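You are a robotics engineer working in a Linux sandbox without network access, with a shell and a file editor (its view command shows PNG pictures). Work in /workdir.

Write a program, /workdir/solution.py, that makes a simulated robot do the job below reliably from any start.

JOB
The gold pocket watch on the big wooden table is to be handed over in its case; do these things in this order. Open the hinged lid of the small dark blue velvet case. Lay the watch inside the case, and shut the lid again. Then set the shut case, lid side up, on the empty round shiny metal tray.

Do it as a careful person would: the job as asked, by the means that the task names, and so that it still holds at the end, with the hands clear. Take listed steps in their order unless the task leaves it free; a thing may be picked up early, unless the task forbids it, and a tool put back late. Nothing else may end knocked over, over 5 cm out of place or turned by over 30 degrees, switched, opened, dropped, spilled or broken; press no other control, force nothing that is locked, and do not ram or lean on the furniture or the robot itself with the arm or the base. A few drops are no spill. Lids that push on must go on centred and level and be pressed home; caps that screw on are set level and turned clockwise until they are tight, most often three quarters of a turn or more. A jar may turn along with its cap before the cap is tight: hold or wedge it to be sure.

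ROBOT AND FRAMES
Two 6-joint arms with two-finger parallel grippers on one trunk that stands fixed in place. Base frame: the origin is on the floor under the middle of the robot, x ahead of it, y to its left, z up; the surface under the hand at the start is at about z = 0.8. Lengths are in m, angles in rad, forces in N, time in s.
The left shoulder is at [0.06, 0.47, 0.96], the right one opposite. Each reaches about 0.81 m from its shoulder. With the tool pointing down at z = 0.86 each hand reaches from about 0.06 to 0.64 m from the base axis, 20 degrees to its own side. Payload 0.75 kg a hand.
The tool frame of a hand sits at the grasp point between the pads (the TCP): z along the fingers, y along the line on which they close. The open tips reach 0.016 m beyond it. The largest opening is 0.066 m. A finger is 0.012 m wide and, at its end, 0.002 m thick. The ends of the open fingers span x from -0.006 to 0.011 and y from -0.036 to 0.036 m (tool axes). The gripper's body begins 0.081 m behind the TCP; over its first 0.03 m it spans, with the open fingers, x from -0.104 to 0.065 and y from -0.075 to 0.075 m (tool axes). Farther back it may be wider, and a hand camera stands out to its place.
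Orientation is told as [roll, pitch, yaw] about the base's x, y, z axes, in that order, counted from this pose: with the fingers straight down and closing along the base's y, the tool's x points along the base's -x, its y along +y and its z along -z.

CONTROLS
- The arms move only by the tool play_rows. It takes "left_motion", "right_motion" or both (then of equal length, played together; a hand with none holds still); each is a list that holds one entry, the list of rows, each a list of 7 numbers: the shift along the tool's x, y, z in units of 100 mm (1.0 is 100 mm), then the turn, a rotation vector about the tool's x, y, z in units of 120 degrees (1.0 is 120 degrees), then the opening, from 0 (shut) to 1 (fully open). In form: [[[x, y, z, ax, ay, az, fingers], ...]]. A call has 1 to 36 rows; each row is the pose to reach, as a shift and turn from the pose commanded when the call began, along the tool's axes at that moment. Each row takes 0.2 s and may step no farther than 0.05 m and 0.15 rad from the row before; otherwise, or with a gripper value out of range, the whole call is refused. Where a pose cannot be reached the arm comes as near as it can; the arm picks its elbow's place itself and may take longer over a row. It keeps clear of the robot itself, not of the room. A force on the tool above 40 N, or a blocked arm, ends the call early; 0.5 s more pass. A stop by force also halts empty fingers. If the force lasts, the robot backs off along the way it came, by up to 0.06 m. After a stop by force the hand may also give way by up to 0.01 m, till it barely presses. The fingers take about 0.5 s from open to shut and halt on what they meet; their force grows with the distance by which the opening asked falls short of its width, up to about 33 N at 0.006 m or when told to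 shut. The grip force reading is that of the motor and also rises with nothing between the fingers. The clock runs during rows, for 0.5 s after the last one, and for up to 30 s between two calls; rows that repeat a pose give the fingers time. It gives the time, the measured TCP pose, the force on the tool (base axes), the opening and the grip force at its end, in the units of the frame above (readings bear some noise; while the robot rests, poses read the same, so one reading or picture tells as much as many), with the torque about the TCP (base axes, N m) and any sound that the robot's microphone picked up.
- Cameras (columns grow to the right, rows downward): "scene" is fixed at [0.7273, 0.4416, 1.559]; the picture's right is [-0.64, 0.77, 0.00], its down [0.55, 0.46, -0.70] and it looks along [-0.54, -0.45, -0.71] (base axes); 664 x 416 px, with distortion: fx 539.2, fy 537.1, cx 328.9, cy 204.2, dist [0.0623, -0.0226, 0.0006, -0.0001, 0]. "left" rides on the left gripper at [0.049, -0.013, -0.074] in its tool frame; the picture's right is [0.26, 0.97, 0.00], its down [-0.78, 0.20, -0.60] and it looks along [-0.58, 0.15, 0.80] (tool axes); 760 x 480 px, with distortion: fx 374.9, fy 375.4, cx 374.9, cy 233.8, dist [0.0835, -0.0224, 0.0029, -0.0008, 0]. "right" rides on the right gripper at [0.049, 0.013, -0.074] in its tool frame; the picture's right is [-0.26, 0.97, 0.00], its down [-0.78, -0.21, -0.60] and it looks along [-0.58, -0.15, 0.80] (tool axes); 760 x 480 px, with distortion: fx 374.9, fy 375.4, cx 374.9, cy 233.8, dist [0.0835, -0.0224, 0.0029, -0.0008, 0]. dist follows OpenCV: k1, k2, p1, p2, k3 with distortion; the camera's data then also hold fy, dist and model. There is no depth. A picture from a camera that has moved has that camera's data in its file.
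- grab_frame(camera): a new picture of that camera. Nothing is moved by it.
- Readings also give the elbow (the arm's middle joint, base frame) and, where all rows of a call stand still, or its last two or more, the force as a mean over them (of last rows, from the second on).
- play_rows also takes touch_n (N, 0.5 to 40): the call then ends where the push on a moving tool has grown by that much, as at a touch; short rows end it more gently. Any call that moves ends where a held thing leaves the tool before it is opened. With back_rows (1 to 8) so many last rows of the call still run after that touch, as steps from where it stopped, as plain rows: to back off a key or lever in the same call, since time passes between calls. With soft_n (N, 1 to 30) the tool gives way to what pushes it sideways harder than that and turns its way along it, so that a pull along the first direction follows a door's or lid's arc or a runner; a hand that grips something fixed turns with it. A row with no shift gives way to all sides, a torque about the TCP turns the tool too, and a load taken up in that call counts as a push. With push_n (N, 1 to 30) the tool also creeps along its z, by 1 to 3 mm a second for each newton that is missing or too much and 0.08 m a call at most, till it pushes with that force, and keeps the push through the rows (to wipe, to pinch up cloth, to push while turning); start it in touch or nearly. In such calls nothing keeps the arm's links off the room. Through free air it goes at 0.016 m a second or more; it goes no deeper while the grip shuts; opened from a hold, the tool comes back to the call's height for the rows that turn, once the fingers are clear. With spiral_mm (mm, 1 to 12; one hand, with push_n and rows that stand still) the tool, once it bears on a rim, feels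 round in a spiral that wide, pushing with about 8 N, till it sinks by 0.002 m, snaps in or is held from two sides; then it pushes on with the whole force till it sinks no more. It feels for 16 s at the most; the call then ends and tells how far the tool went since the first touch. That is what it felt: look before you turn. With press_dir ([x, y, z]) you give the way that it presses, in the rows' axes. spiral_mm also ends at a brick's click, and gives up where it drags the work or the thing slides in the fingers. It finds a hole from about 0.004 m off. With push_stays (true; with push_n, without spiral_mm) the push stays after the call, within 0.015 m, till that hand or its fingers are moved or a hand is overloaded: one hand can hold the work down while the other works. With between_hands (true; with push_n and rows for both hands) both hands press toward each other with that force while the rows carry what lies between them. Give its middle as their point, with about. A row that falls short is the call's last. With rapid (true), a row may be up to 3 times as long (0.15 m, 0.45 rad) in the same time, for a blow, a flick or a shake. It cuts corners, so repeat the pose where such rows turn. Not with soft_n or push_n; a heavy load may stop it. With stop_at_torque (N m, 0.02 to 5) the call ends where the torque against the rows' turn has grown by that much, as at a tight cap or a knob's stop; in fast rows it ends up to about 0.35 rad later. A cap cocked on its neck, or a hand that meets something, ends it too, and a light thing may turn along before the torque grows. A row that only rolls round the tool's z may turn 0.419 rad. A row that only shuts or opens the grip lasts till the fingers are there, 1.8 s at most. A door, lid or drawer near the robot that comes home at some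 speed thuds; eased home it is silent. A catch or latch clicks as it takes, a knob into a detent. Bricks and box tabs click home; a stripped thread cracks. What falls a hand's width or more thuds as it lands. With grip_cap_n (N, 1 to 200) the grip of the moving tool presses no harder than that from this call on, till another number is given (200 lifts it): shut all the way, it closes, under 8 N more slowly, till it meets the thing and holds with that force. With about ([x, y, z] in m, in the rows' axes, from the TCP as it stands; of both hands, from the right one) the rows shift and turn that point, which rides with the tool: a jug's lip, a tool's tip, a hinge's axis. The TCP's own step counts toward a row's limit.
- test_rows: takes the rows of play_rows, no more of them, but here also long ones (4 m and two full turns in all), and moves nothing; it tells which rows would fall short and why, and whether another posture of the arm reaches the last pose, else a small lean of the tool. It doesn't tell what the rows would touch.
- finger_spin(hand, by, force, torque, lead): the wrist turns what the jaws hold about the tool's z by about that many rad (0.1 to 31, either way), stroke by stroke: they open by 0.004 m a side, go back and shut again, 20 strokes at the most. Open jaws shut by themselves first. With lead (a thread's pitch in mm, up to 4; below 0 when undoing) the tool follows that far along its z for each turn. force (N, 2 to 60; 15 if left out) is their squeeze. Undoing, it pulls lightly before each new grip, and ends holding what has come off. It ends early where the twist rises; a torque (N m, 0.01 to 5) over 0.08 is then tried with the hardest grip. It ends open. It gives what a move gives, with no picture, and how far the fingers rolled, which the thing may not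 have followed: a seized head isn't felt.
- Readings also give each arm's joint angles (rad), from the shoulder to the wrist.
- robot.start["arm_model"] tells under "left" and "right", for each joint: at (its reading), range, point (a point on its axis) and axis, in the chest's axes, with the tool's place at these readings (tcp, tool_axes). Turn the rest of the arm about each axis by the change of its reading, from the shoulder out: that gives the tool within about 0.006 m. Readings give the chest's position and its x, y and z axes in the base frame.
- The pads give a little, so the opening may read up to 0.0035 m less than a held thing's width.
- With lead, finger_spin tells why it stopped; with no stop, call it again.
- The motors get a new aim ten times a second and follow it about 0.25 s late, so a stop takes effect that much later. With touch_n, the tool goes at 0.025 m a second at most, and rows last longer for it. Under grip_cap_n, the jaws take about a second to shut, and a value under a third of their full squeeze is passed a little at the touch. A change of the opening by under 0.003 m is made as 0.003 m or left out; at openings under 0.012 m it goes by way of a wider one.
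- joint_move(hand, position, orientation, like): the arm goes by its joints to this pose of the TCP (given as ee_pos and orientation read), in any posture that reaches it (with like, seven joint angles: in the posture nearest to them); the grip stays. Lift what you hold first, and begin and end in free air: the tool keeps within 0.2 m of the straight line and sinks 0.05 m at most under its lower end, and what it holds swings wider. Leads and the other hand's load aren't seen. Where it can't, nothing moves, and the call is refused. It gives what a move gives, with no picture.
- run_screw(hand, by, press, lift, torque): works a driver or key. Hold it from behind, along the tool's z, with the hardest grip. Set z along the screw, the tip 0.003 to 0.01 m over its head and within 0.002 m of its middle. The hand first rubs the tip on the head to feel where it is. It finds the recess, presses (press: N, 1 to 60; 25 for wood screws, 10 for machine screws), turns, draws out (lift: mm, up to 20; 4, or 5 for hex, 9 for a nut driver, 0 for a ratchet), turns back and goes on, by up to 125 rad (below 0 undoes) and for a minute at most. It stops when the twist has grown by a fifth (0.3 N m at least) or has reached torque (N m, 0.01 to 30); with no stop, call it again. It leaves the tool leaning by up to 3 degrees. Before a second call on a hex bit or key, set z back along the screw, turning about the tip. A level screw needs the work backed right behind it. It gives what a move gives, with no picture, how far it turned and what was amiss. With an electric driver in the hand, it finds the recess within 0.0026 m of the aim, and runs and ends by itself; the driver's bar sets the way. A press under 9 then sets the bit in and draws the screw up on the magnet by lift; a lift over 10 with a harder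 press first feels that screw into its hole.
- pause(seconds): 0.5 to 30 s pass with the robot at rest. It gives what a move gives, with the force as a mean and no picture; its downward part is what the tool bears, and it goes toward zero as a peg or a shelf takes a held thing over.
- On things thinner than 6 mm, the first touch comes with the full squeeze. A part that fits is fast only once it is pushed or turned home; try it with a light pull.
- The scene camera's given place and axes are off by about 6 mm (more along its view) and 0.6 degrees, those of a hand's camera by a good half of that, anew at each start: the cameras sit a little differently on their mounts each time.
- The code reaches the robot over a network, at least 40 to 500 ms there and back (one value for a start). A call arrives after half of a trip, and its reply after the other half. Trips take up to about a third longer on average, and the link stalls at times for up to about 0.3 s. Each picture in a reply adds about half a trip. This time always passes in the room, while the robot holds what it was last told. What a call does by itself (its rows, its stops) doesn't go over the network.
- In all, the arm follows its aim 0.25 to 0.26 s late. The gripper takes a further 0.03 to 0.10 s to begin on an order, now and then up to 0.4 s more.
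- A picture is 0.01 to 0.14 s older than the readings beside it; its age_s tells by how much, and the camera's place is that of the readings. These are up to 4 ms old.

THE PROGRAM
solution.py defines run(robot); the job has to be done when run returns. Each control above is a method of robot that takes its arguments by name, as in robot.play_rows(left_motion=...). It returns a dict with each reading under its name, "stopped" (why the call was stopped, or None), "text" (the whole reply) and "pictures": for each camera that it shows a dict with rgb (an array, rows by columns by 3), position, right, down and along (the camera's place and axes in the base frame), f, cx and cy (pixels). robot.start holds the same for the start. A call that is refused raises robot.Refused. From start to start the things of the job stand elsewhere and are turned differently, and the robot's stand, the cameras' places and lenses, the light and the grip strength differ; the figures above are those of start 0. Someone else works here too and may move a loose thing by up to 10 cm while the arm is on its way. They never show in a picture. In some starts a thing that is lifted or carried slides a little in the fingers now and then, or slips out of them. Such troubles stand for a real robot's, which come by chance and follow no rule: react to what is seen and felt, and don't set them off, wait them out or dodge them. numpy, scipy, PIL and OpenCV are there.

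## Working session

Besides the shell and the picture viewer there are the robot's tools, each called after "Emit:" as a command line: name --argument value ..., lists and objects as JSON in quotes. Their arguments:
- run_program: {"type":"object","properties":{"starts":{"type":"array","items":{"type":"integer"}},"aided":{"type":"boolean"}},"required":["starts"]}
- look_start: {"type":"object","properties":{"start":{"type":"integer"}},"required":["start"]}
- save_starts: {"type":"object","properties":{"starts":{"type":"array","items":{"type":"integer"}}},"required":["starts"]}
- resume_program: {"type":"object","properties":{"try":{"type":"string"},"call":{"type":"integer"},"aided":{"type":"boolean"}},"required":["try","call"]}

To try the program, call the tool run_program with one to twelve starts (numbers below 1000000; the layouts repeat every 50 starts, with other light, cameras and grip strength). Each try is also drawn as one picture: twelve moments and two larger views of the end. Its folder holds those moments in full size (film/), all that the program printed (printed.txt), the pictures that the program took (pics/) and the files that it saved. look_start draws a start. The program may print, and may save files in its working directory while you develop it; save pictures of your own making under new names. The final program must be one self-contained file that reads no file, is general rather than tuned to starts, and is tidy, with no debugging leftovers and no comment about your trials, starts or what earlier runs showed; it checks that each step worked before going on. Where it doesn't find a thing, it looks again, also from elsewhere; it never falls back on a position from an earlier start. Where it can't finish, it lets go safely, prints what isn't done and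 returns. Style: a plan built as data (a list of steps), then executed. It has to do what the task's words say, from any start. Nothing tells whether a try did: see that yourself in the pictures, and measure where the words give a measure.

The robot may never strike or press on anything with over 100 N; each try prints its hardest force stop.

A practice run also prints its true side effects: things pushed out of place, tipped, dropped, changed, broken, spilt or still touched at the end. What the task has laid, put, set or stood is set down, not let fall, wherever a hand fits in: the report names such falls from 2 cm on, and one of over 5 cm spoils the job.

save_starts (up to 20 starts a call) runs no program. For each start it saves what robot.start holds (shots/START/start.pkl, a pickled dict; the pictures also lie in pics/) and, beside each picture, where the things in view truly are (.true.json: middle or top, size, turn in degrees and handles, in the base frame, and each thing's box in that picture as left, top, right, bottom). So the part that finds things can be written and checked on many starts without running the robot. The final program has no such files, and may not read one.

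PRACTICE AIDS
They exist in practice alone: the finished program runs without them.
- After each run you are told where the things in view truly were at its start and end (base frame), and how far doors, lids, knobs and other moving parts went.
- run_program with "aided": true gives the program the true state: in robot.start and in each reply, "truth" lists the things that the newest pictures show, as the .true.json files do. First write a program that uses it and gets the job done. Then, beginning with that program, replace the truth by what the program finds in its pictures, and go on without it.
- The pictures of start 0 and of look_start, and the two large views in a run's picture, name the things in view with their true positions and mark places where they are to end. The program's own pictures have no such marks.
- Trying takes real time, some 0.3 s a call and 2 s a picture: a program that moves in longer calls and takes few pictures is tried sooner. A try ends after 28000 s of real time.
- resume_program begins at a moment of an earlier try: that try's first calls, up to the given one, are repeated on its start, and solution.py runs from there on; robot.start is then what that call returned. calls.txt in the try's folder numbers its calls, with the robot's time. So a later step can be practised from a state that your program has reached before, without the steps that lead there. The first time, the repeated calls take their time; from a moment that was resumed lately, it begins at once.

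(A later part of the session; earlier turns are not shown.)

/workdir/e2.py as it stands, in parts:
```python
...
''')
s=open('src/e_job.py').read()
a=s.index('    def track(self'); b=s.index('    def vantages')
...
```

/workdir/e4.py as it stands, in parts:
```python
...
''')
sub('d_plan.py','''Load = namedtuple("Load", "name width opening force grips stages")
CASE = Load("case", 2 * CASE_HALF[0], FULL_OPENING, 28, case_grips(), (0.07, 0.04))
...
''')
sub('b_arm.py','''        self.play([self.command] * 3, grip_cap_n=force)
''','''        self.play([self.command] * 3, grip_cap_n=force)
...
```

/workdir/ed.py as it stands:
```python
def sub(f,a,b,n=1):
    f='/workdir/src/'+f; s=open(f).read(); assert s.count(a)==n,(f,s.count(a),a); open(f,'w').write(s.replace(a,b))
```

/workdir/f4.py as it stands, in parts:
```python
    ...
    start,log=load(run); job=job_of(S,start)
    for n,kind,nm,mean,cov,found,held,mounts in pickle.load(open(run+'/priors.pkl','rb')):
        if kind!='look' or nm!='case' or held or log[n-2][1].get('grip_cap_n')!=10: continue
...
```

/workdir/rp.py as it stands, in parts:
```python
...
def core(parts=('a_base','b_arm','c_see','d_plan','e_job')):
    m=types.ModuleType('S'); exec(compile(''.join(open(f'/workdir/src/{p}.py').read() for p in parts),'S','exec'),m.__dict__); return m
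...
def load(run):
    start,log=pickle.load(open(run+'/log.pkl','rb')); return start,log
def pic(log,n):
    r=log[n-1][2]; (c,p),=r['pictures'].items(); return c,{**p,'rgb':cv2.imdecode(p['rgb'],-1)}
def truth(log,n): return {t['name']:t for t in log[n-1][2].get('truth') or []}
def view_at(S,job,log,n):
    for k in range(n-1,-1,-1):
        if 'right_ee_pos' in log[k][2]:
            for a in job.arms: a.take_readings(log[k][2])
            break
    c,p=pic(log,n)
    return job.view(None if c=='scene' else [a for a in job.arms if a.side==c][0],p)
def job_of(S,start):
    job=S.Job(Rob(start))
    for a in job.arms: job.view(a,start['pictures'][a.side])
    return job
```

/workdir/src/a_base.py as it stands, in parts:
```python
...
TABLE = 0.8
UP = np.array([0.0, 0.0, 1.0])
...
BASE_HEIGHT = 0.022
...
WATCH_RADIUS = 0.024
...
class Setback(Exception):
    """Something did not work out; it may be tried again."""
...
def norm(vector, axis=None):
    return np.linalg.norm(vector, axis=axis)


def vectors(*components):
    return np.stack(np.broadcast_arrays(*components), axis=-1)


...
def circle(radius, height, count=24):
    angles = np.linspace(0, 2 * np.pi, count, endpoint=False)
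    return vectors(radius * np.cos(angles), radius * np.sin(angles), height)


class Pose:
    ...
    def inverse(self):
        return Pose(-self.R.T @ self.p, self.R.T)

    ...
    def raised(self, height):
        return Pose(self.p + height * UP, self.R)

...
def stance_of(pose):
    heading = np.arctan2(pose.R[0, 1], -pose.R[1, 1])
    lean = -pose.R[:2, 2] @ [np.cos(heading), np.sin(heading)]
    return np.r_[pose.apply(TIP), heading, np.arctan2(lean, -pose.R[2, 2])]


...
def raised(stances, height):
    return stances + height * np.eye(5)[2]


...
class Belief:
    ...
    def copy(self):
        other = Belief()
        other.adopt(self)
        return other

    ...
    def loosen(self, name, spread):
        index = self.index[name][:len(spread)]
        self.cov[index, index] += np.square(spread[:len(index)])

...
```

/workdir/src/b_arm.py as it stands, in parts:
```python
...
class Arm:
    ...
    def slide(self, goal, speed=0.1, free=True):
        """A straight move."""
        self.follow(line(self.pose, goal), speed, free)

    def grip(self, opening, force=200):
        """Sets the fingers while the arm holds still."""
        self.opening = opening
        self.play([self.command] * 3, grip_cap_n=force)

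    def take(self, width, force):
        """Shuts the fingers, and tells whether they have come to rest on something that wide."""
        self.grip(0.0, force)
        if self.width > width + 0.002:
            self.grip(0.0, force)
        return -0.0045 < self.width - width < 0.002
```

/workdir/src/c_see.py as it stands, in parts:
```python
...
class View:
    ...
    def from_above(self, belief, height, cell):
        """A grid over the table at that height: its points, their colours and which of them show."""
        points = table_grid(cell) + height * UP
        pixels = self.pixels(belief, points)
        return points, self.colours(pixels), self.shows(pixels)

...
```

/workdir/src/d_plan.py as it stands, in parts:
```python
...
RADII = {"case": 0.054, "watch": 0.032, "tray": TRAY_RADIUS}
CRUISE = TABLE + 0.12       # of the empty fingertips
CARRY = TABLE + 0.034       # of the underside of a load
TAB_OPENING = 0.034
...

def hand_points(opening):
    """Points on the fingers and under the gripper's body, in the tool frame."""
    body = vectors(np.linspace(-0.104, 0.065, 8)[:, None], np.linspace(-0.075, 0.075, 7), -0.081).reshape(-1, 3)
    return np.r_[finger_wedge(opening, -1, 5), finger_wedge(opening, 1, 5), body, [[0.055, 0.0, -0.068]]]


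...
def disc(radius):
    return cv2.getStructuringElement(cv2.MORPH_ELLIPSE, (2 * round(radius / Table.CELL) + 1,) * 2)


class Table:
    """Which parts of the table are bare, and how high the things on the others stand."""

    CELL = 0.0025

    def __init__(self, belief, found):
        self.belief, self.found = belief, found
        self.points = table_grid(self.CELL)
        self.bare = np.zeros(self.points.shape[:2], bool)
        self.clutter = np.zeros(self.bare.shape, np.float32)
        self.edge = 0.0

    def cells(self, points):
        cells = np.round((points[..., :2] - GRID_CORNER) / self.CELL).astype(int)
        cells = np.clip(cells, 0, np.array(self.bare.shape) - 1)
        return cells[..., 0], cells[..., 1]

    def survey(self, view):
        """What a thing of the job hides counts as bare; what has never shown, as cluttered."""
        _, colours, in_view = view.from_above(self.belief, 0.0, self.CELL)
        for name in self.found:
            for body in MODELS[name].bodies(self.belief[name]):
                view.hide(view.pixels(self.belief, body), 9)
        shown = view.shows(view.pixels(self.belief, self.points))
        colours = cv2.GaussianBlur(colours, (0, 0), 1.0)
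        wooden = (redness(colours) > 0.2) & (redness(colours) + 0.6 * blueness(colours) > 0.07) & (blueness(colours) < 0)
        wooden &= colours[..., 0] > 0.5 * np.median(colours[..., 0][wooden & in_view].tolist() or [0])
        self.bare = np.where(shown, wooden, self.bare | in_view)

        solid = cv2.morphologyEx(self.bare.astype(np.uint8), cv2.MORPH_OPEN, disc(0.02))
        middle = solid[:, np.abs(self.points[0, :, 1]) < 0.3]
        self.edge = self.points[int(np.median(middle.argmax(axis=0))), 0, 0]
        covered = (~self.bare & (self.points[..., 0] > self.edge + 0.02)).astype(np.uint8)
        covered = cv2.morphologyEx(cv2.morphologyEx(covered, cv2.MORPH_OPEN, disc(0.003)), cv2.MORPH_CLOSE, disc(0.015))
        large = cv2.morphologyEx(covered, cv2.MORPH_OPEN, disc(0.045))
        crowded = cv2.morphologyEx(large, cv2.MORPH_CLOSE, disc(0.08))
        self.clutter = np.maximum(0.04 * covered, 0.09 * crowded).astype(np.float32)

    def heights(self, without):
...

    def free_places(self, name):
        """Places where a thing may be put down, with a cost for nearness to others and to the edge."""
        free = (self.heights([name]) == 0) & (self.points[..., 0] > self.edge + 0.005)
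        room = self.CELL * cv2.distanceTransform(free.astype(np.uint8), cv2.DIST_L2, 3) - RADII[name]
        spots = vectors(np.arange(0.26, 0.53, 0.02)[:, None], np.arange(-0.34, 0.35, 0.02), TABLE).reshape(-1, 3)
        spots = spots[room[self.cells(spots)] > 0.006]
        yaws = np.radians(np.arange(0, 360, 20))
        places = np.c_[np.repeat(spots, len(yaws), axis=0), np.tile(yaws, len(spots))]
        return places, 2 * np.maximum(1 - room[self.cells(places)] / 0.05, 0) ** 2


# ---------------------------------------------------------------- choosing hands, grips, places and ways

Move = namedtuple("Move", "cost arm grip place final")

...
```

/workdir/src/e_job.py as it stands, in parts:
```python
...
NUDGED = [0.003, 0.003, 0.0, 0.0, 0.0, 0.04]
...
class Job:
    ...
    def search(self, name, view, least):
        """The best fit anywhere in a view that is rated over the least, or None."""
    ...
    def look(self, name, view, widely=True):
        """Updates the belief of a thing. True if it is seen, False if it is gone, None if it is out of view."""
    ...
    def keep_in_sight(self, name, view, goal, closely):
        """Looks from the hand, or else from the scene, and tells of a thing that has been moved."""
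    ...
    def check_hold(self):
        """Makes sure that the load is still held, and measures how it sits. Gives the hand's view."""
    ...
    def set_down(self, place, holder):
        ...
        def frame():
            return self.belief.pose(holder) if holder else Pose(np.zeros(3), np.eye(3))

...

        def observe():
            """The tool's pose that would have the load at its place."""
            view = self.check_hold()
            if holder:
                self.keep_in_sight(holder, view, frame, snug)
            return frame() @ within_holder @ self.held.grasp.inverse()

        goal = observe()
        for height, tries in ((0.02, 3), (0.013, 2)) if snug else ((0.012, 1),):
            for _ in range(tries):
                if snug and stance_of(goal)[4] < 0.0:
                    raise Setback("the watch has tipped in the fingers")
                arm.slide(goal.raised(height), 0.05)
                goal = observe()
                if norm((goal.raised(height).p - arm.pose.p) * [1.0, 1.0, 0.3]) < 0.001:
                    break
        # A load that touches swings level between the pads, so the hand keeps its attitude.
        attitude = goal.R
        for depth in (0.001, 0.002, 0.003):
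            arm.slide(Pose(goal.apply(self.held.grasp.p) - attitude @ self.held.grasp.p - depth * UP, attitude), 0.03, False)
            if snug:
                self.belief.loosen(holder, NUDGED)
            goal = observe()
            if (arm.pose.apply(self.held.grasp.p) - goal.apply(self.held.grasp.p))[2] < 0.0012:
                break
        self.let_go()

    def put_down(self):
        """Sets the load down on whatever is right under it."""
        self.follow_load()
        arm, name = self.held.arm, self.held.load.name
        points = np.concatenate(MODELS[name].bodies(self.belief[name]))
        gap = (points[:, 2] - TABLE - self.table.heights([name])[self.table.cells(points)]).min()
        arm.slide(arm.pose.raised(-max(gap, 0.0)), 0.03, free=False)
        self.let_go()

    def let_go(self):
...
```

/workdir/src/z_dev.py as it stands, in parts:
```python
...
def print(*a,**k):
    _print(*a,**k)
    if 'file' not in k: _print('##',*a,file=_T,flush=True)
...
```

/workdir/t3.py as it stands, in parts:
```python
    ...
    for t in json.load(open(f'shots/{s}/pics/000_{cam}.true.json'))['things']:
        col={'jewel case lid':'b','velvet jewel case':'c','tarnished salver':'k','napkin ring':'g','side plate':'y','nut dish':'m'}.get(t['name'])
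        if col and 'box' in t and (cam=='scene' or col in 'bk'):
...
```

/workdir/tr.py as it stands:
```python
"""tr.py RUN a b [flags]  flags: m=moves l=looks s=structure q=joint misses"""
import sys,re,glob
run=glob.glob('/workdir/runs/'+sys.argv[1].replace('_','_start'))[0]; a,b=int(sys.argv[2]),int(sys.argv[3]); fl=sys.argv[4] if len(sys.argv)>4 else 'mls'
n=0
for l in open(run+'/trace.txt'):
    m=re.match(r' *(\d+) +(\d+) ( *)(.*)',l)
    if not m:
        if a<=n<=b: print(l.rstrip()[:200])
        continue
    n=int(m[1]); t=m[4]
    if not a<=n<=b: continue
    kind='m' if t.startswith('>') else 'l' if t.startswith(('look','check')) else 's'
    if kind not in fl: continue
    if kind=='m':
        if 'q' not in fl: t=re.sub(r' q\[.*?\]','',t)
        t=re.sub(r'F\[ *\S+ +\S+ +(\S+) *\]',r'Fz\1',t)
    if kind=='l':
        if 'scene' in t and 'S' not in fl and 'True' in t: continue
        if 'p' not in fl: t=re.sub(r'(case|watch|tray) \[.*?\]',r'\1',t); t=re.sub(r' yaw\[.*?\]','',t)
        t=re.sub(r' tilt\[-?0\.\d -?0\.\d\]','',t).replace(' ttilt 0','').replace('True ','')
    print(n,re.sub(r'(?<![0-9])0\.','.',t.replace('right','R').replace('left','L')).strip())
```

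View /workdir/runs/015_start37/film.png

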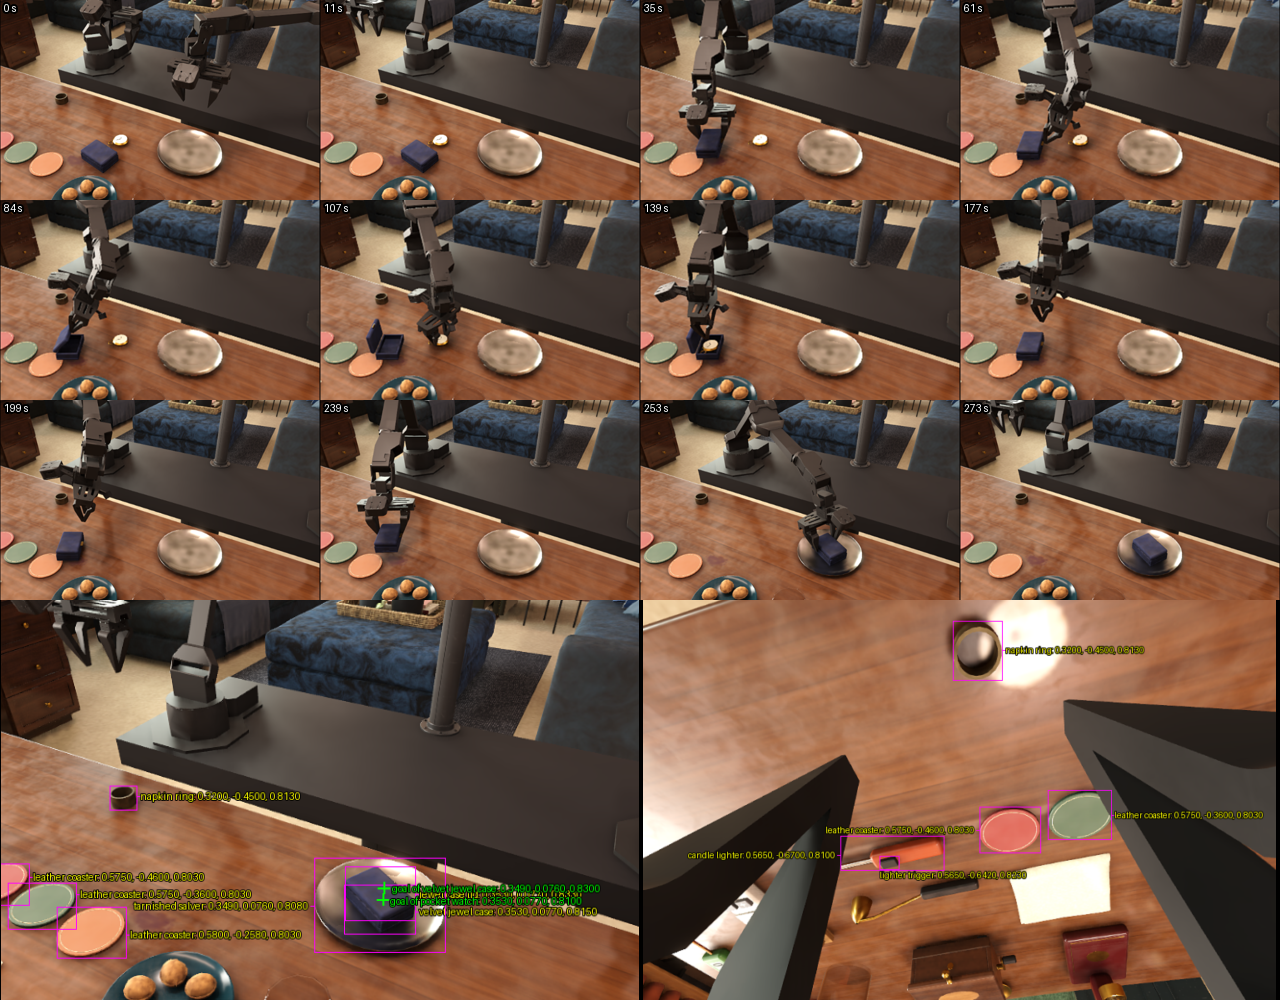

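```bash
cd /workdir; python3 tr.py 015_50 55 80 ls | cut -c1-200; cat rp.py; cat > t6.py <<'E'
from rp import *
import glob
S=core(); ims=[]
for run in sorted(glob.glob('runs/01[345]_start*')):
    start,log=load(run); job=job_of(S,start)
    P=[p for p in pickle.load(open(run+'/priors.pkl','rb'))]
    ns=sorted({p[0] for p in P if p[1]=='look' and 'scene' in log[p[0]-1][2].get('pictures',{})})[:3]
    for n in ns:
        v=view_at(S,job,log,n)
        for nm in S.MODELS: job.look(nm,v)
        col=v.from_above(job.belief,0.0,S.Table.CELL)[1]
        job.table.survey(v)
    T={tuple(t['centre']):t for rep in [start]+[l[2] for l in log[:8]] for t in rep.get('truth',[])}
    miss=[]
    for t in T.values():
        if t['name'] in('leather coaster','napkin ring') and -.45<t['centre'][1]<.4:
            c=job.table.clutter[job.table.cells(np.array(t['centre'])+S.circle(t['size'][0]*.38,0))]
            if (c>0).mean()<.7: miss.append(f"{t['name'][:3]}{t['centre'][1]:.2f}:{(c>0).mean():.1f}")
    im=np.uint8(col[...,::-1]).copy(); cs,_=cv2.findContours(np.uint8(job.table.clutter>0),cv2.RETR_LIST,cv2.CHAIN_APPROX_SIMPLE); cv2.drawContours(im,cs,-1,(0,255,0),1)
    pl=job.table.free_places('case')[0][::18]
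    for a,b in zip(*job.table.cells(pl)): im[a:a+2,b:b+2]=(255,255,0)
    im=im[40:260,60:440].copy(); cv2.putText(im,run[5:],(2,12),0,.45,(255,255,255)); ims.append((len(miss)>0,im))
    print(run[5:].replace('start',''),len(pl),*miss,end='; ')
sel=[i for m,i in ims if m][:8]; sel+=[i for m,i in ims if not m][::3][:12-len(sel)]
cv2.imwrite('v/a.png',np.vstack([np.hstack(sel[k:k+3]) for k in range(0,len(sel)-2,3)]))
E
python3 t6.py
```

```text
55 check R  .99/.89/.1 watch ERR[-2.1 -1.7 -.7] [-1.7] grip[1.0 1.8 3.2][-125.3 18.3] w46.5
55 look R .99/.30/.6 case lid[95.1] ERR[-2.2 -1.7 -.1] [-.1] tlid 95.3
57 check R  .99/.89/.1 watch ERR[-2.2 -2.3 -1.0] [-2.0] grip[1.0 1.8 3.2][-125.3 18.2] w46.5
57 look R .99/.30/.6 case lid[95.1] ERR[-2.2 -1.7 -.1] [-.1] tlid 95.3
59 check R  .99/.89/.1 watch ERR[-2.7 -2.0 -.4] [-1.0] grip[1.0 1.8 3.2][-125.6 18.3] w46.5
59 look R .97/.29/1.2 case lid[95.0] ERR[-2.2 -1.9 -.1] [-.1] tlid 95.3
61 check R  1.00/.89/.8 watch tilt[-.7 -4.4] ERR[-2.1 -1.6 -1.0] [-1.6] ttilt 5 grip[1.1 2.0 3.3][-125.1 22.7] w46.5
61 look R 1.00/.40/1.2 case lid[95.0] ERR[-2.1 -1.7 -.1] [-.1] tlid 95.3
63 check R  1.00/.89/.2 watch tilt[-.2 -1.1] ERR[-2.2 -1.7 -.5] [-.8] ttilt 1 grip[1.2 2.0 3.3][-125.6 23.5] w46.5
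63 look R .78/.34/.8 .78/.34/.8 .78/.34/.7 case lid[95.1] ERR[-2.1 -1.9 -.1] [-.0] tlid 95.3
65 check R  .05/.89/1.4 .99/.92/3.4 watch tilt[-1.6 -19.9] ERR[-2.1 -1.7 -.4] [-4.1] ttilt 20 grip[1.6 3.1 3.2][-121.5 42.9] w46.5
65 look R .91/.46/.9 case lid[95.1] ERR[-2.0 -1.9 -.1] [.0] tlid 95.4
67 check R  .99/.92/.2 watch tilt[-1.4 -20.0] ERR[-2.0 -1.5 -.4] [-4.5] ttilt 20 grip[1.6 3.2 3.0][-121.5 42.9] w46.5
67 look R .91/.46/.5 case lid[95.1] ERR[-1.8 -1.7 -.1] [.0] tlid 95.4
69 check R  .99/.90/.3 watch tilt[-2.8 -20.1] ERR[-1.9 -2.2 -.5] [-2.6] ttilt 20 grip[1.8 3.2 2.2][-123.6 43.1] w46.5
69 look R .95/.44/1.4 case lid[95.1] ERR[-1.7 -1.7 -.1] [.0] tlid 95.4
69 let_go
70 grip (.055,) -> 54.6 f .2
72 look R .36/1.00/2.2 .94/1.00/2.1 watch ERR[-1.1 -2.6 .1] [-1.1]
72 look_into_case
74 look R .98/.70/.7 case lid[94.8] ERR[-1.4 -2.2 -.0] [-.1] tlid 95.4
74 look R 1.00/1.00/.2 watch ERR[-1.4 -2.5 -.3] [.1]
74 swing_lid
74 close_in R case
76 look R .99/.53/.6 case lid[94.8] ERR[-1.2 -2.2 -.0] [-.0] tlid 95.4
78 look R .98/.52/.7 case lid[94.7] ERR[-1.4 -2.4 -.0] [-.0] tlid 95.4
80 look R 1.00/.48/.9 case lid[94.7] ERR[-1.3 -2.2 -.0] [-.0] tlid 95.2
"""replay helpers: load a run's log; rebuild views"""
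import pickle,sys,numpy as np,cv2,types
def core(parts=('a_base','b_arm','c_see','d_plan','e_job')):
    m=types.ModuleType('S'); exec(compile(''.join(open(f'/workdir/src/{p}.py').read() for p in parts),'S','exec'),m.__dict__); return m
class Rob:
    def __init__(s,start): s.start=start
def load(run):
    start,log=pickle.load(open(run+'/log.pkl','rb')); return start,log
def pic(log,n):
    r=log[n-1][2]; (c,p),=r['pictures'].items(); return c,{**p,'rgb':cv2.imdecode(p['rgb'],-1)}
def truth(log,n): return {t['name']:t for t in log[n-1][2].get('truth') or []}
def view_at(S,job,log,n):
    for k in range(n-1,-1,-1):
        if 'right_ee_pos' in log[k][2]:
            for a in job.arms: a.take_readings(log[k][2])
            break
    c,p=pic(log,n)
    return job.view(None if c=='scene' else [a for a in job.arms if a.side==c][0],p)
def job_of(S,start):
    job=S.Job(Rob(start))
    for a in job.arms: job.view(a,start['pictures'][a.side])
    return jobTraceback (most recent call last):
  File "/workdir/t6.py", line 13, in <module>
    T={tuple(t['centre']):t for rep in [start]+[l[2] for l in log[:8]] for t in rep.get('truth',[])}
             ~^^^^^^^^^^
KeyError: 'centre'
```

View /workdir/v/a.png

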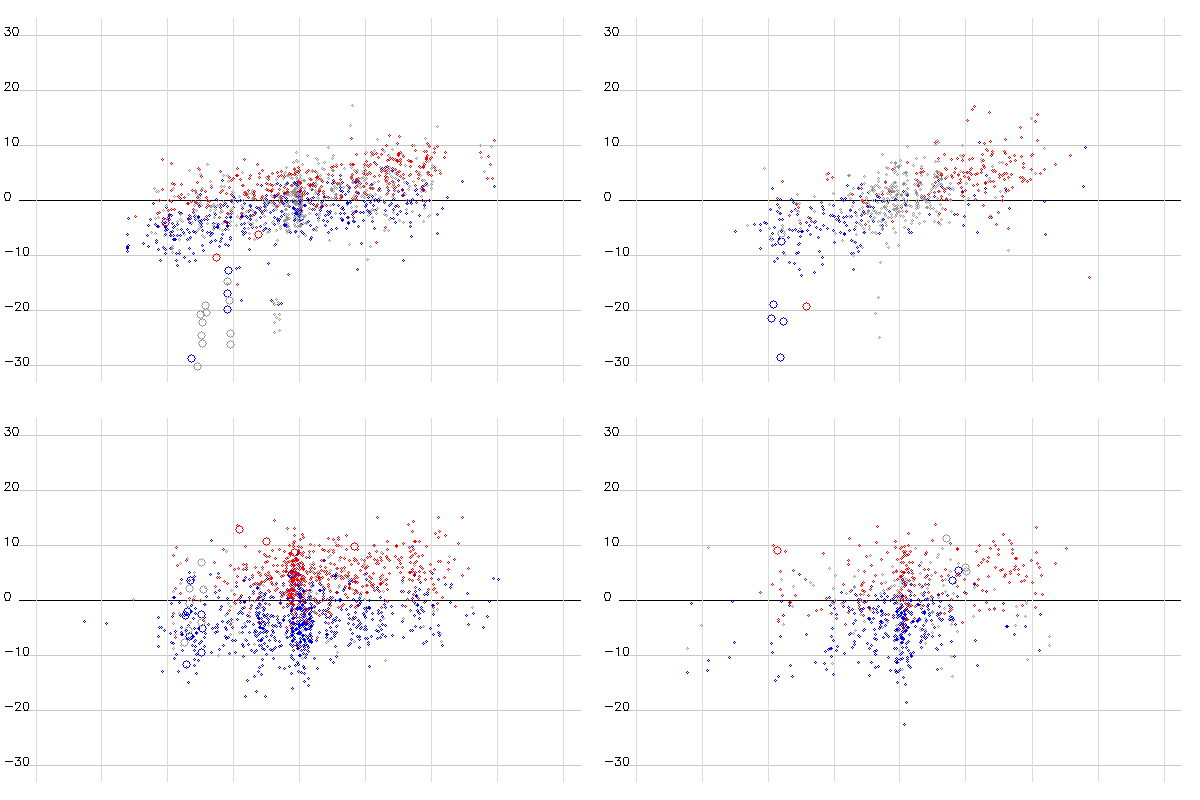

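```bash
cd /workdir; sed -i "s/for t in rep.get('truth',\[\])}/for t in rep.get('truth',[]) if 'centre' in t}/" t6.py; python3 t6.py; echo; python3 tr.py 015_50 53 72 lmp | cut -c1-200; python3 -c "
import cv2,numpy as np
I=[cv2.imread(f'runs/015_start50/d{n:03d}_right_watch.jpg') for n in (59,61,63,65)]
cv2.imwrite('v/b.png',np.vstack([np.hstack(I[:2]),np.hstack(I[2:])]))"
```

```text
013_13 145 nap-0.40:0.4 lea-0.41:0.0 lea-0.21:0.0; 013_14 112; 013_15 134 lea-0.26:0.0; 013_16 140 lea-0.26:0.0; 013_17 160 nap-0.40:0.6; 013_18 185 lea-0.26:0.0; 013_19 195 lea-0.26:0.0; 013_2 129 lea-0.41:0.5 lea-0.21:0.0; 013_20 146 nap-0.40:0.5 lea-0.21:0.0 lea-0.41:0.0; 013_21 161 lea-0.21:0.5; 013_22 49; 013_23 149 lea-0.21:0.0; 014_13 145 nap-0.40:0.4 lea-0.41:0.0 lea-0.21:0.0; 014_15 134 lea-0.26:0.0; 014_19 195 lea-0.26:0.0; 014_24 133 lea-0.26:0.0; 014_25 180 lea-0.26:0.0; 014_26 148 lea-0.16:0.0; 014_27 204 nap-0.35:0.5 lea-0.16:0.0 lea-0.36:0.0; 014_28 145 nap-0.40:0.6 lea-0.21:0.0; 014_29 145; 014_30 150 lea-0.41:0.2 lea-0.21:0.0; 014_31 201 lea-0.16:0.0; 014_32 182 lea-0.26:0.0; 015_15 134 lea-0.26:0.0; 015_21 161 lea-0.21:0.5; 015_30 150 lea-0.41:0.2 lea-0.21:0.0; 015_33 176 nap-0.40:0.5 lea-0.21:0.0 lea-0.31:0.6 lea-0.41:0.0; 015_34 127 lea-0.21:0.6; 015_35 149; 015_36 175; 015_37 92 lea-0.26:0.0; 015_38 122 lea-0.21:0.0; 015_39 175; 015_50 205 nap-0.35:0.6 lea-0.16:0.0 lea-0.36:0.0; 015_51 207 lea-0.26:0.5; 
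53 check R  .97/.89/.3 watch [375.2 -226.7 834.2] yaw[117.0] ERR[-2.9 -2.7 -.8] [-.0] ttilt 1 grip[1.1 1.8 3.1][-127.0 18.3] w46.5
53 look R .96/.29/.9 case [373.9 -224.6 799.9] yaw[-4.1] lid[95.1] ERR[-2.2 -1.6 -.1] [-.1] tlid 95.3
54 > R [371.9 -225.5 827.5][-11.1 18.3] miss[.3 .8 -1.6] Fz4.4
55 check R  .99/.89/.1 watch [373.9 -225.7 824.3] yaw[114.3] ERR[-2.1 -1.7 -.7] [-1.7] grip[1.0 1.8 3.2][-125.3 18.3] w46.5
55 look R .99/.30/.6 case [373.8 -224.7 799.9] yaw[-4.1] lid[95.1] ERR[-2.2 -1.7 -.1] [-.1] tlid 95.3
56 > R [372.8 -226.2 828.2][-9.3 17.9] miss[1.1 .4 -.9] Fz-1.1
57 check R  .99/.89/.1 watch [374.8 -226.3 825.0] yaw[116.0] ERR[-2.2 -2.3 -1.0] [-2.0] grip[1.0 1.8 3.2][-125.3 18.2] w46.5
57 look R .99/.30/.6 case [373.8 -224.7 799.9] yaw[-4.1] lid[95.1] ERR[-2.2 -1.7 -.1] [-.1] tlid 95.3
58 > R [373.3 -225.9 831.7][-9.6 18.0] miss[1.5 .7 2.6] Fz-7.1
59 check R  .99/.89/.1 watch [375.3 -226.0 828.6] yaw[116.0] ERR[-2.7 -2.0 -.4] [-1.0] grip[1.0 1.8 3.2][-125.6 18.3] w46.5
59 look R .97/.29/1.2 case [373.8 -224.9 799.9] yaw[-4.1] lid[95.0] ERR[-2.2 -1.9 -.1] [-.1] tlid 95.3
60 > R [372.9 -225.5 823.1][-9.6 18.3] miss[1.3 1.2 1.0] Fz8.6
61 check R  1.00/.89/.8 watch [375.4 -225.7 820.1] tilt[-.7 -4.4] yaw[115.4] ERR[-2.1 -1.6 -1.0] [-1.6] ttilt 5 grip[1.1 2.0 3.3][-125.1 22.7] w46.5
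61 look R 1.00/.40/1.2 case [373.9 -224.7 799.9] yaw[-4.1] lid[95.0] ERR[-2.1 -1.7 -.1] [-.1] tlid 95.3
62 > R [373.5 -225.6 824.7][-9.3 22.4] miss[2.0 1.0 2.5] Fz3.3
63 check R  1.00/.89/.2 watch [375.9 -225.8 821.5] tilt[-.2 -1.1] yaw[116.2] ERR[-2.2 -1.7 -.5] [-.8] ttilt 1 grip[1.2 2.0 3.3][-125.6 23.5] w46.5
63 look R .78/.34/.8 .78/.34/.8 .78/.34/.7 case [373.9 -224.9 799.9] yaw[-4.0] lid[95.1] ERR[-2.1 -1.9 -.1] [-.0] tlid 95.3
64 > R [372.7 -224.5 815.8][-9.4 22.9] miss[1.0 2.1 7.6] Fz18.2
65 check R  .05/.89/1.4 .99/.92/3.4 watch [377.0 -224.9 813.9] tilt[-1.6 -19.9] yaw[111.9] ERR[-2.1 -1.7 -.4] [-4.1] ttilt 20 grip[1.6 3.1 3.2][-121.5 42.9] w46.5
65 look R .91/.46/.9 case [374.0 -224.8 799.9] yaw[-4.0] lid[95.1] ERR[-2.0 -1.9 -.1] [.0] tlid 95.4
66 > R [372.7 -224.3 815.5][-9.7 22.9] miss[2.9 1.9 9.7] Fz20.8
67 check R  .99/.92/.2 watch [377.0 -224.7 813.9] tilt[-1.4 -20.0] yaw[111.5] ERR[-2.0 -1.5 -.4] [-4.5] ttilt 20 grip[1.6 3.2 3.0][-121.5 42.9] w46.5
67 look R .91/.46/.5 case [374.2 -224.7 799.9] yaw[-4.0] lid[95.1] ERR[-1.8 -1.7 -.1] [.0] tlid 95.4
68 > R [373.0 -224.0 814.7][-9.7 22.8] miss[3.1 2.1 10.2] Fz23.5
69 check R  .99/.90/.3 watch [377.2 -224.4 813.9] tilt[-2.8 -20.1] yaw[113.4] ERR[-1.9 -2.2 -.5] [-2.6] ttilt 20 grip[1.8 3.2 2.2][-123.6 43.1] w46.5
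69 look R .95/.44/1.4 case [374.3 -224.7 799.9] yaw[-4.0] lid[95.1] ERR[-1.7 -1.7 -.1] [.0] tlid 95.4
71 > R [389.9 -229.1 851.6][-9.9 22.9] miss[1.1 -.0 1.2] Fz-7.7
72 look R .36/1.00/2.2 .94/1.00/2.1 watch [375.9 -223.6 806.1] yaw[121.9] ERR[-1.1 -2.6 .1] [-1.1]
72 look_into_case
```

View /workdir/v/a.png

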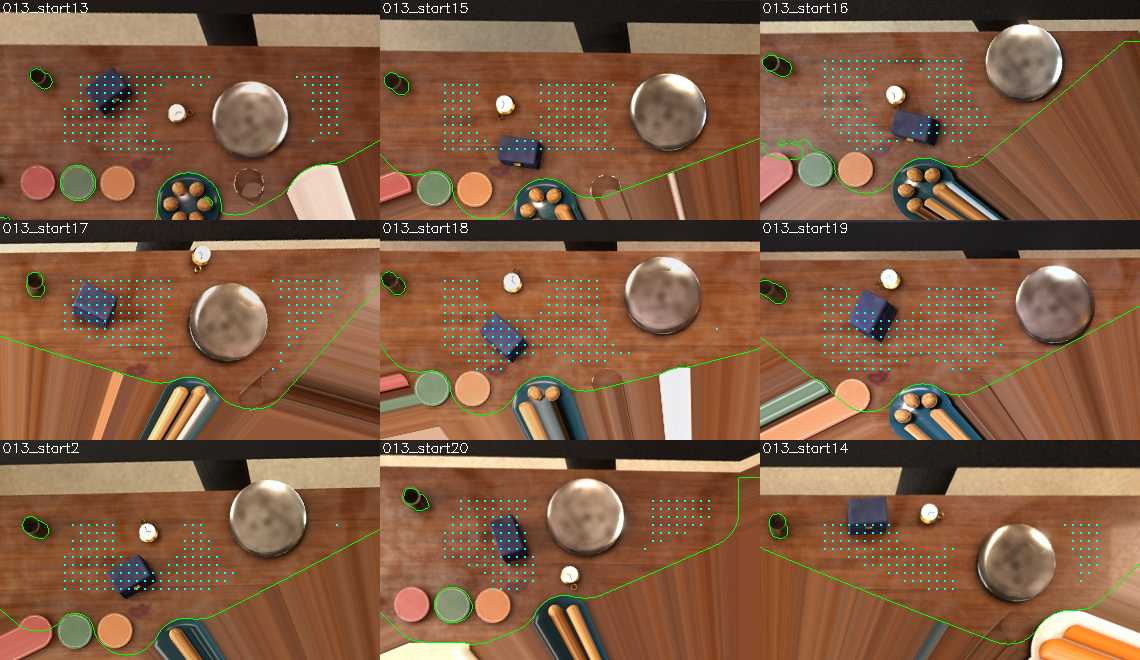

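View /workdir/v/b.png

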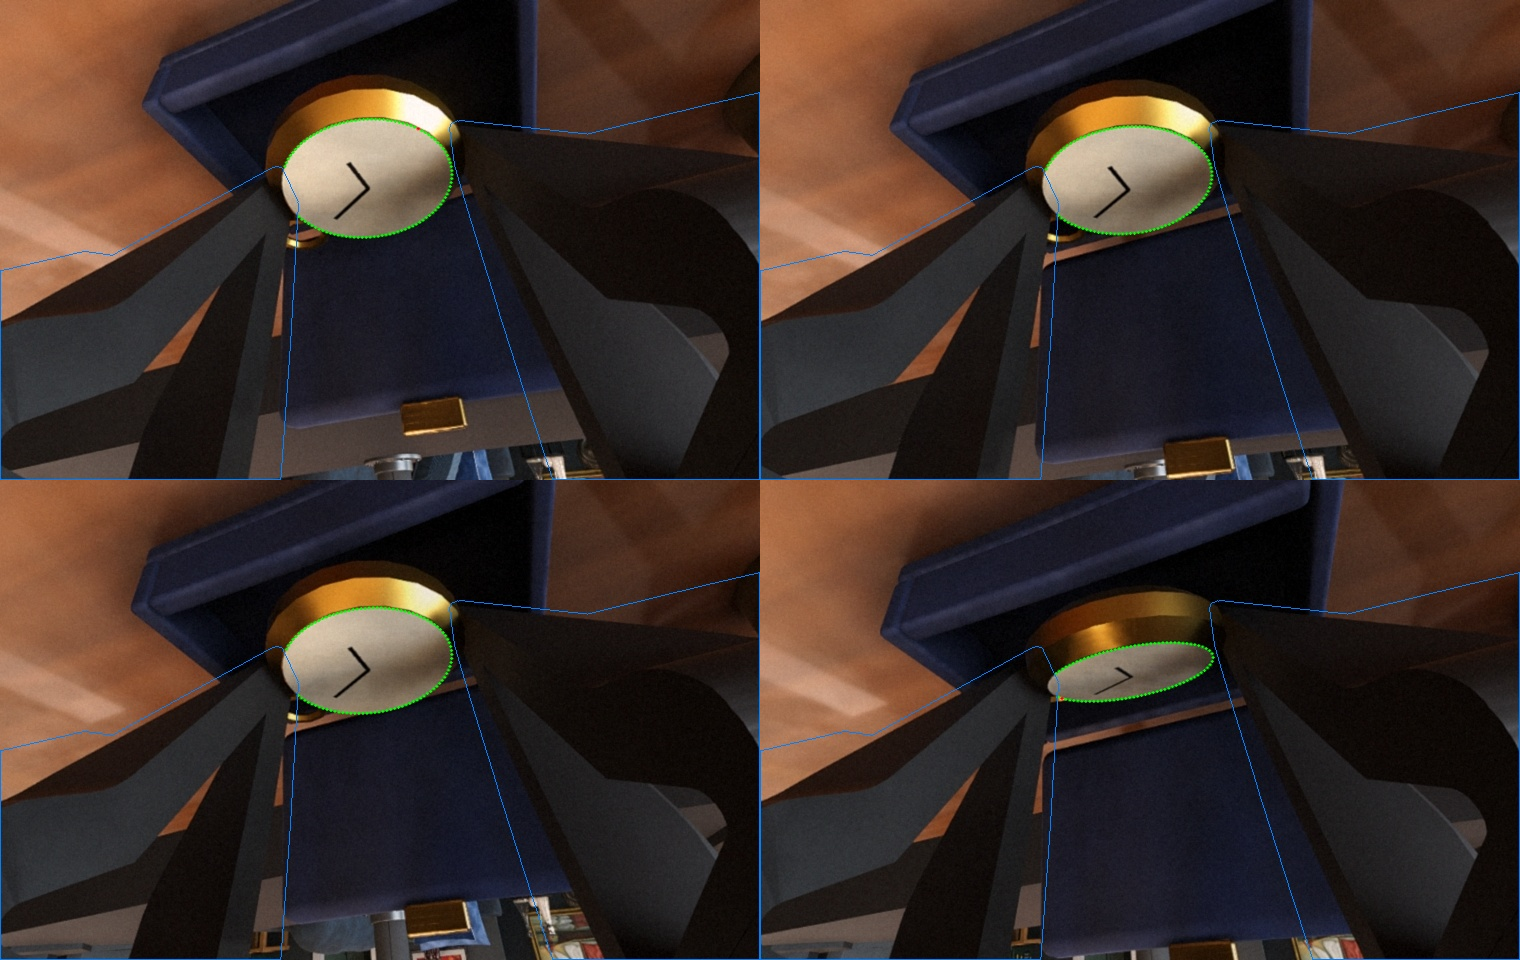

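```bash
cd /workdir; cat > an16.py <<'E'
import re,glob,sys,numpy as np
for run in sorted(glob.glob(sys.argv[1])):
    L=open(run+'/trace.txt').read().split('\n'); on=False; out=[]; w=None
    for l in L:
        if 'set_down' in l and 'case' in l: on=True; out.append('|')
        if 'let_go' in l or l.startswith('##'): on=False
        if not on: continue
        m=re.search(r'check .*watch \[(.*?)\] tilt\[(.*?)\]',l)
        if m: w=np.array(m[1].split(),float); t=np.array(m[2].split(),float)
        m=re.search(r'look .*case \[(.*?)\].*yaw\[(.*?)\]',l)
        if m and w is not None:
            c=np.array(m[1].split(),float); y=np.radians(float(m[2])); u=np.array([np.cos(y),np.sin(y)]); d=(w-c)[:2]@u; up=t@[u[1],-u[0]]
            out.append(f'{w[2]-806:.0f}:{d:.1f}'+(f'({up:.0f})' if abs(up)>2.5 else ''))
    print(run[5:].replace('start',''),' '.join(out).replace('0.','.').replace('| 2','|2'))
E
python3 an16.py 'runs/01[45]_start*'
```

```text
014_13 |28:1.5 19:-.0 13:-.8 13:1.0 1:.8
014_15 |27:.2 20:-1.1 13:-.1 -0:.9
014_19 |29:-.0 19:.0 13:-.7 0:.2
014_24 |20:1.1(3) 20:-.6 11:-.6 13:-.2 0:.8
014_25 |27:-.1 18:-.4 21:1.7 20:-1.1 13:.5 13:.7 0:-1.2
014_26 |28:-.6 19:.4 13:-.2 0:-.1
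014_27 |27:1.4 18:-.3 20:.2 15:.8(3) 2:.3(4) 0:.4
014_28 |27:-.3 18:1.7 24:1.4 20:-.2 12:-1.2 12:1.0 -0:.9
014_29 |26:-.1 19:-.4 12:.7 12:-.7 0:-1.4
014_30 |28:-.3 19:-.0 14:.5 0:-.5
014_31 |25:-1.7 20:-.0 20:.2 8:.7 16:-1.4 -0:.1
014_32 | 30:.0 20:-.1 14:-.3 -0:.6
015_15 |26:-1.1 19:-.6 13:.2 0:-.1
015_21 |27:2.0 20:.3 13:-.9 -0:-.3
015_30 |23:.6 19:.5 13:.3 0:-1.2
015_33 |22:-1.2 19:.1 19:.0 14:.2 0:-1.3
015_34 |26:-.1 19:.5 20:.5 20:.3 13:-.3 0:-.4
015_35 |27:.4 19:-2.2 19:1.4 20:-1.2 10:.1 13:.3 0:.9
015_36 |20:.2 18:.9 18:.9 21:-.5 13:.4 -0:-2.0
015_37 |26:-.9 24:.4 17:-1.3 15:.6(3) 5:-.3(3) 5:-.2 4:-.8
015_38 |28:-1.4 19:.2 12:.9 12:.4 -0:-1.0
015_39 |27:.8 18:.8 11:-1.4 13:-.3 -0:.1
015_50 |28:1.4 18:.2 19:1.1 23:1.6 14:1.6(4) 16:2.1 8:3.0(20) 8:2.8(20) 8:2.9(20)
015_51 |28:-1.3 21:-2.0 19:.5 13:.2 -0:-.2
```

```bash
cd /workdir; python3 - <<'E'
from ed import sub
s=open('src/e_job.py').read()
a=s.index('        def observe():'); b=s.index('    def put_down(self):')
s=s[:a]+'''        def observe():
            """Where the load is, and where it is to rest."""
            view = self.check_hold()
            if holder:
                self.keep_in_sight(holder, view, frame, snug)
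            return arm.pose @ self.held.grasp, frame() @ within_holder

        here, there = observe()
        height, tries = (0.021, 6) if snug else (0.012, 1)
        for _ in range(tries):
            goal = there.raised(height) @ self.held.grasp.inverse()
            if snug and stance_of(goal)[4] < 0.0:
                raise Setback("the watch has tipped in the fingers")
            arm.slide(goal, 0.05)
            here, there = observe()
            if norm((there.raised(height).p - here.p) * [1.0, 1.0, 0.2]) < 0.0009:
                break
        # A load that touches swings between the pads, so the hand keeps its attitude.
        attitude = (there @ self.held.grasp.inverse()).R
        for depth in np.linspace(0.001, 0.003, 7 if snug else 3):
            aim = way_into_case(here, there.p - depth * UP) if snug else there.p - depth * UP
            arm.slide(Pose(aim - attitude @ self.held.grasp.p, attitude), 0.03, free=False)
            if snug:
                self.belief.loosen(holder, NUDGED)
            here, there = observe()
            if here.p[2] - there.p[2] < 0.0012:
                break
        if snug and here.tilt > 0.2:
            raise Setback("the watch has caught on the case's rim")
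        self.let_go()

'''+s[b:]
open('src/e_job.py','w').write(s)
sub('d_plan.py','''def hand_points(opening):''','''def way_into_case(watch, aim):
    """The watch's next stop on its way down; toward its low side, if an edge of it has caught on the rim."""
    highest_edge = watch.p[2] + WATCH_RADIUS * np.sin(watch.tilt)
    if watch.tilt > 0.04 and abs(highest_edge - TABLE - BASE_HEIGHT) < 0.002:
        return np.r_[aim[:2] + 0.002 * watch.R[:2, 2] / np.sin(watch.tilt), watch.p[2] - 0.002]
    return np.r_[aim[:2], max(aim[2], watch.p[2] - 0.01)]


def hand_points(opening):''')
sub('d_plan.py','CARRY = TABLE + 0.034 ','CARRY = TABLE + 0.036 ')
sub('b_arm.py','''        if self.width > width + 0.002:
            self.grip(0.0, force)''','''        if self.width > width + 0.002:
            self.grip(0.0, 1.6 * force)''')
sub('d_plan.py','''        self.bare = np.zeros(self.points.shape[:2], bool)
''','''        self.bare = np.zeros(self.points.shape[:2], bool)
        self.outlines = np.zeros_like(self.bare)
''')
sub('d_plan.py','''        self.bare = np.where(shown, wooden, self.bare | in_view)
''','''        self.bare = np.where(shown, wooden, self.bare | in_view)
        slope = norm(np.gradient(np.log(colours + 20), axis=(0, 1)), axis=0).max(axis=-1)
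        self.outlines = np.where(cv2.erode(np.uint8(shown), disc(0.008)), slope > 0.06, self.outlines)
''')
sub('d_plan.py','''        free = (self.heights([name]) == 0) & (self.points[..., 0] > self.edge + 0.005)''','''        free = (self.heights([name]) == 0) & ~self.outlines & (self.points[..., 0] > self.edge + 0.005)''')
E
sed -i 's/^    pl=job.table.free_places/    im[job.table.outlines]=(255,0,255)\n    pl=job.table.free_places/; s/^    print(run\[5:\].*/    o=job.table.outlines; job.table.outlines=o*False; print(run[5:].replace("start",""),len(pl),len(job.table.free_places("case")[0])\/\/18,end="; "); ims[-1]=(len(pl)<.75*len(job.table.free_places("case")[0])\/\/18,im)/; s/01\[345\]_start/01[45]_start/' t6.py; python3 t6.py
```

```text
014_13 61 145; 014_15 21 134; 014_19 10 195; 014_24 21 133; 014_25 4 180; 014_26 17 148; 014_27 64 204; 014_28 26 145; 014_29 45 145; 014_30 15 150; 014_31 64 201; 014_32 55 182; 015_15 21 134; 015_21 15 161; 015_30 16 150; 015_33 56 176; 015_34 58 127; 015_35 57 149; 015_36 48 175; 015_37 30 92; 015_38 37 122; 015_39 33 175; 015_50 22 205; 015_51 55 207; 
```

View /workdir/v/a.png

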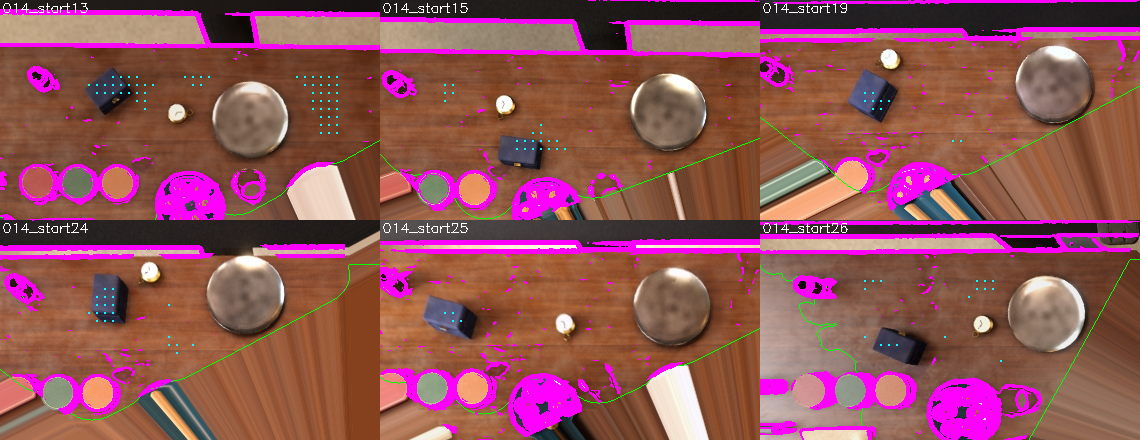

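```bash
cd /workdir; python3 - <<'E'
from ed import sub
sub('d_plan.py','''        slope = norm(np.gradient(np.log(colours + 20), axis=(0, 1)), axis=0).max(axis=-1)
        self.outlines = np.where(cv2.erode(np.uint8(shown), disc(0.008)), slope > 0.06, self.outlines)
''','')
sub('d_plan.py','''        covered = (~self.bare & (self.points[..., 0] > self.edge + 0.02)).astype(np.uint8)
''','''        on_table = self.points[..., 0] > self.edge + 0.02
        slope = norm(np.gradient(np.log(colours + 20), axis=(0, 1)), axis=0).max(axis=-1)
        sharp = (cv2.blur(np.float32(slope > 0.11), (7, 7)) > 0.25) & (slope > 0.11) & on_table
        self.outlines = np.where(cv2.erode(np.uint8(shown), disc(0.008)), sharp, self.outlines)
        covered = np.uint8(~self.bare & on_table)
''')
s=open('src/d_plan.py').read()
a=s.index('    def free_places(self, name):'); b=s.index('# ---------------------------------------------------------------- choosing hands')
s=s[:a]+'''    def free_places(self, name):
        """Places where a thing may be put down, with a cost for nearness to others and to the edge."""
        spots = vectors(np.arange(0.26, 0.53, 0.02)[:, None], np.arange(-0.34, 0.35, 0.02), TABLE).reshape(-1, 3)

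        def room(free):
            return self.CELL * cv2.distanceTransform(np.uint8(free), cv2.DIST_L2, 3)[self.cells(spots)] - RADII[name]

        clearance = room((self.heights([name]) == 0) & (self.points[..., 0] > self.edge + 0.005))
        costs = 2 * np.maximum(1 - clearance / 0.05, 0) ** 2 + 4 * np.clip(1 - room(~self.outlines) / 0.03, 0, 1)
        spots, costs, yaws = spots[clearance > 0.006], costs[clearance > 0.006], np.radians(np.arange(0, 360, 20))
        return np.c_[np.repeat(spots, len(yaws), axis=0), np.tile(yaws, len(spots))], np.repeat(costs, len(yaws))


'''+s[b:]
s=s.replace('"""Which parts of the table are bare, and how high the things on the others stand."""','''"""Which parts of the table are bare, and how high the things on the others stand.

    Things that are clear, or coloured like the wood, show by their outlines alone.
    """''')
open('src/d_plan.py','w').write(s)
E
sed -i "s/^    pl=job.table.free_places.*/    pl,c=job.table.free_places('case'); pl=pl[c<2][::18]/" t6.py; sed -i 's/sel=\[i for m,i in ims if m\].*/sel=[i for m,i in ims][:6]+[i for m,i in ims][-9:-3]/' t6.py; python3 t6.py
```

```text
014_13 122 145; 014_15 119 134; 014_19 169 195; 014_24 109 133; 014_25 136 180; 014_26 116 148; 014_27 161 204; 014_28 134 145; 014_29 136 145; 014_30 113 150; 014_31 146 201; 014_32 127 182; 015_15 119 134; 015_21 126 161; 015_30 113 150; 015_33 132 176; 015_34 111 127; 015_35 138 149; 015_36 150 175; 015_37 69 92; 015_38 102 122; 015_39 150 175; 015_50 166 205; 015_51 169 207; 
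```

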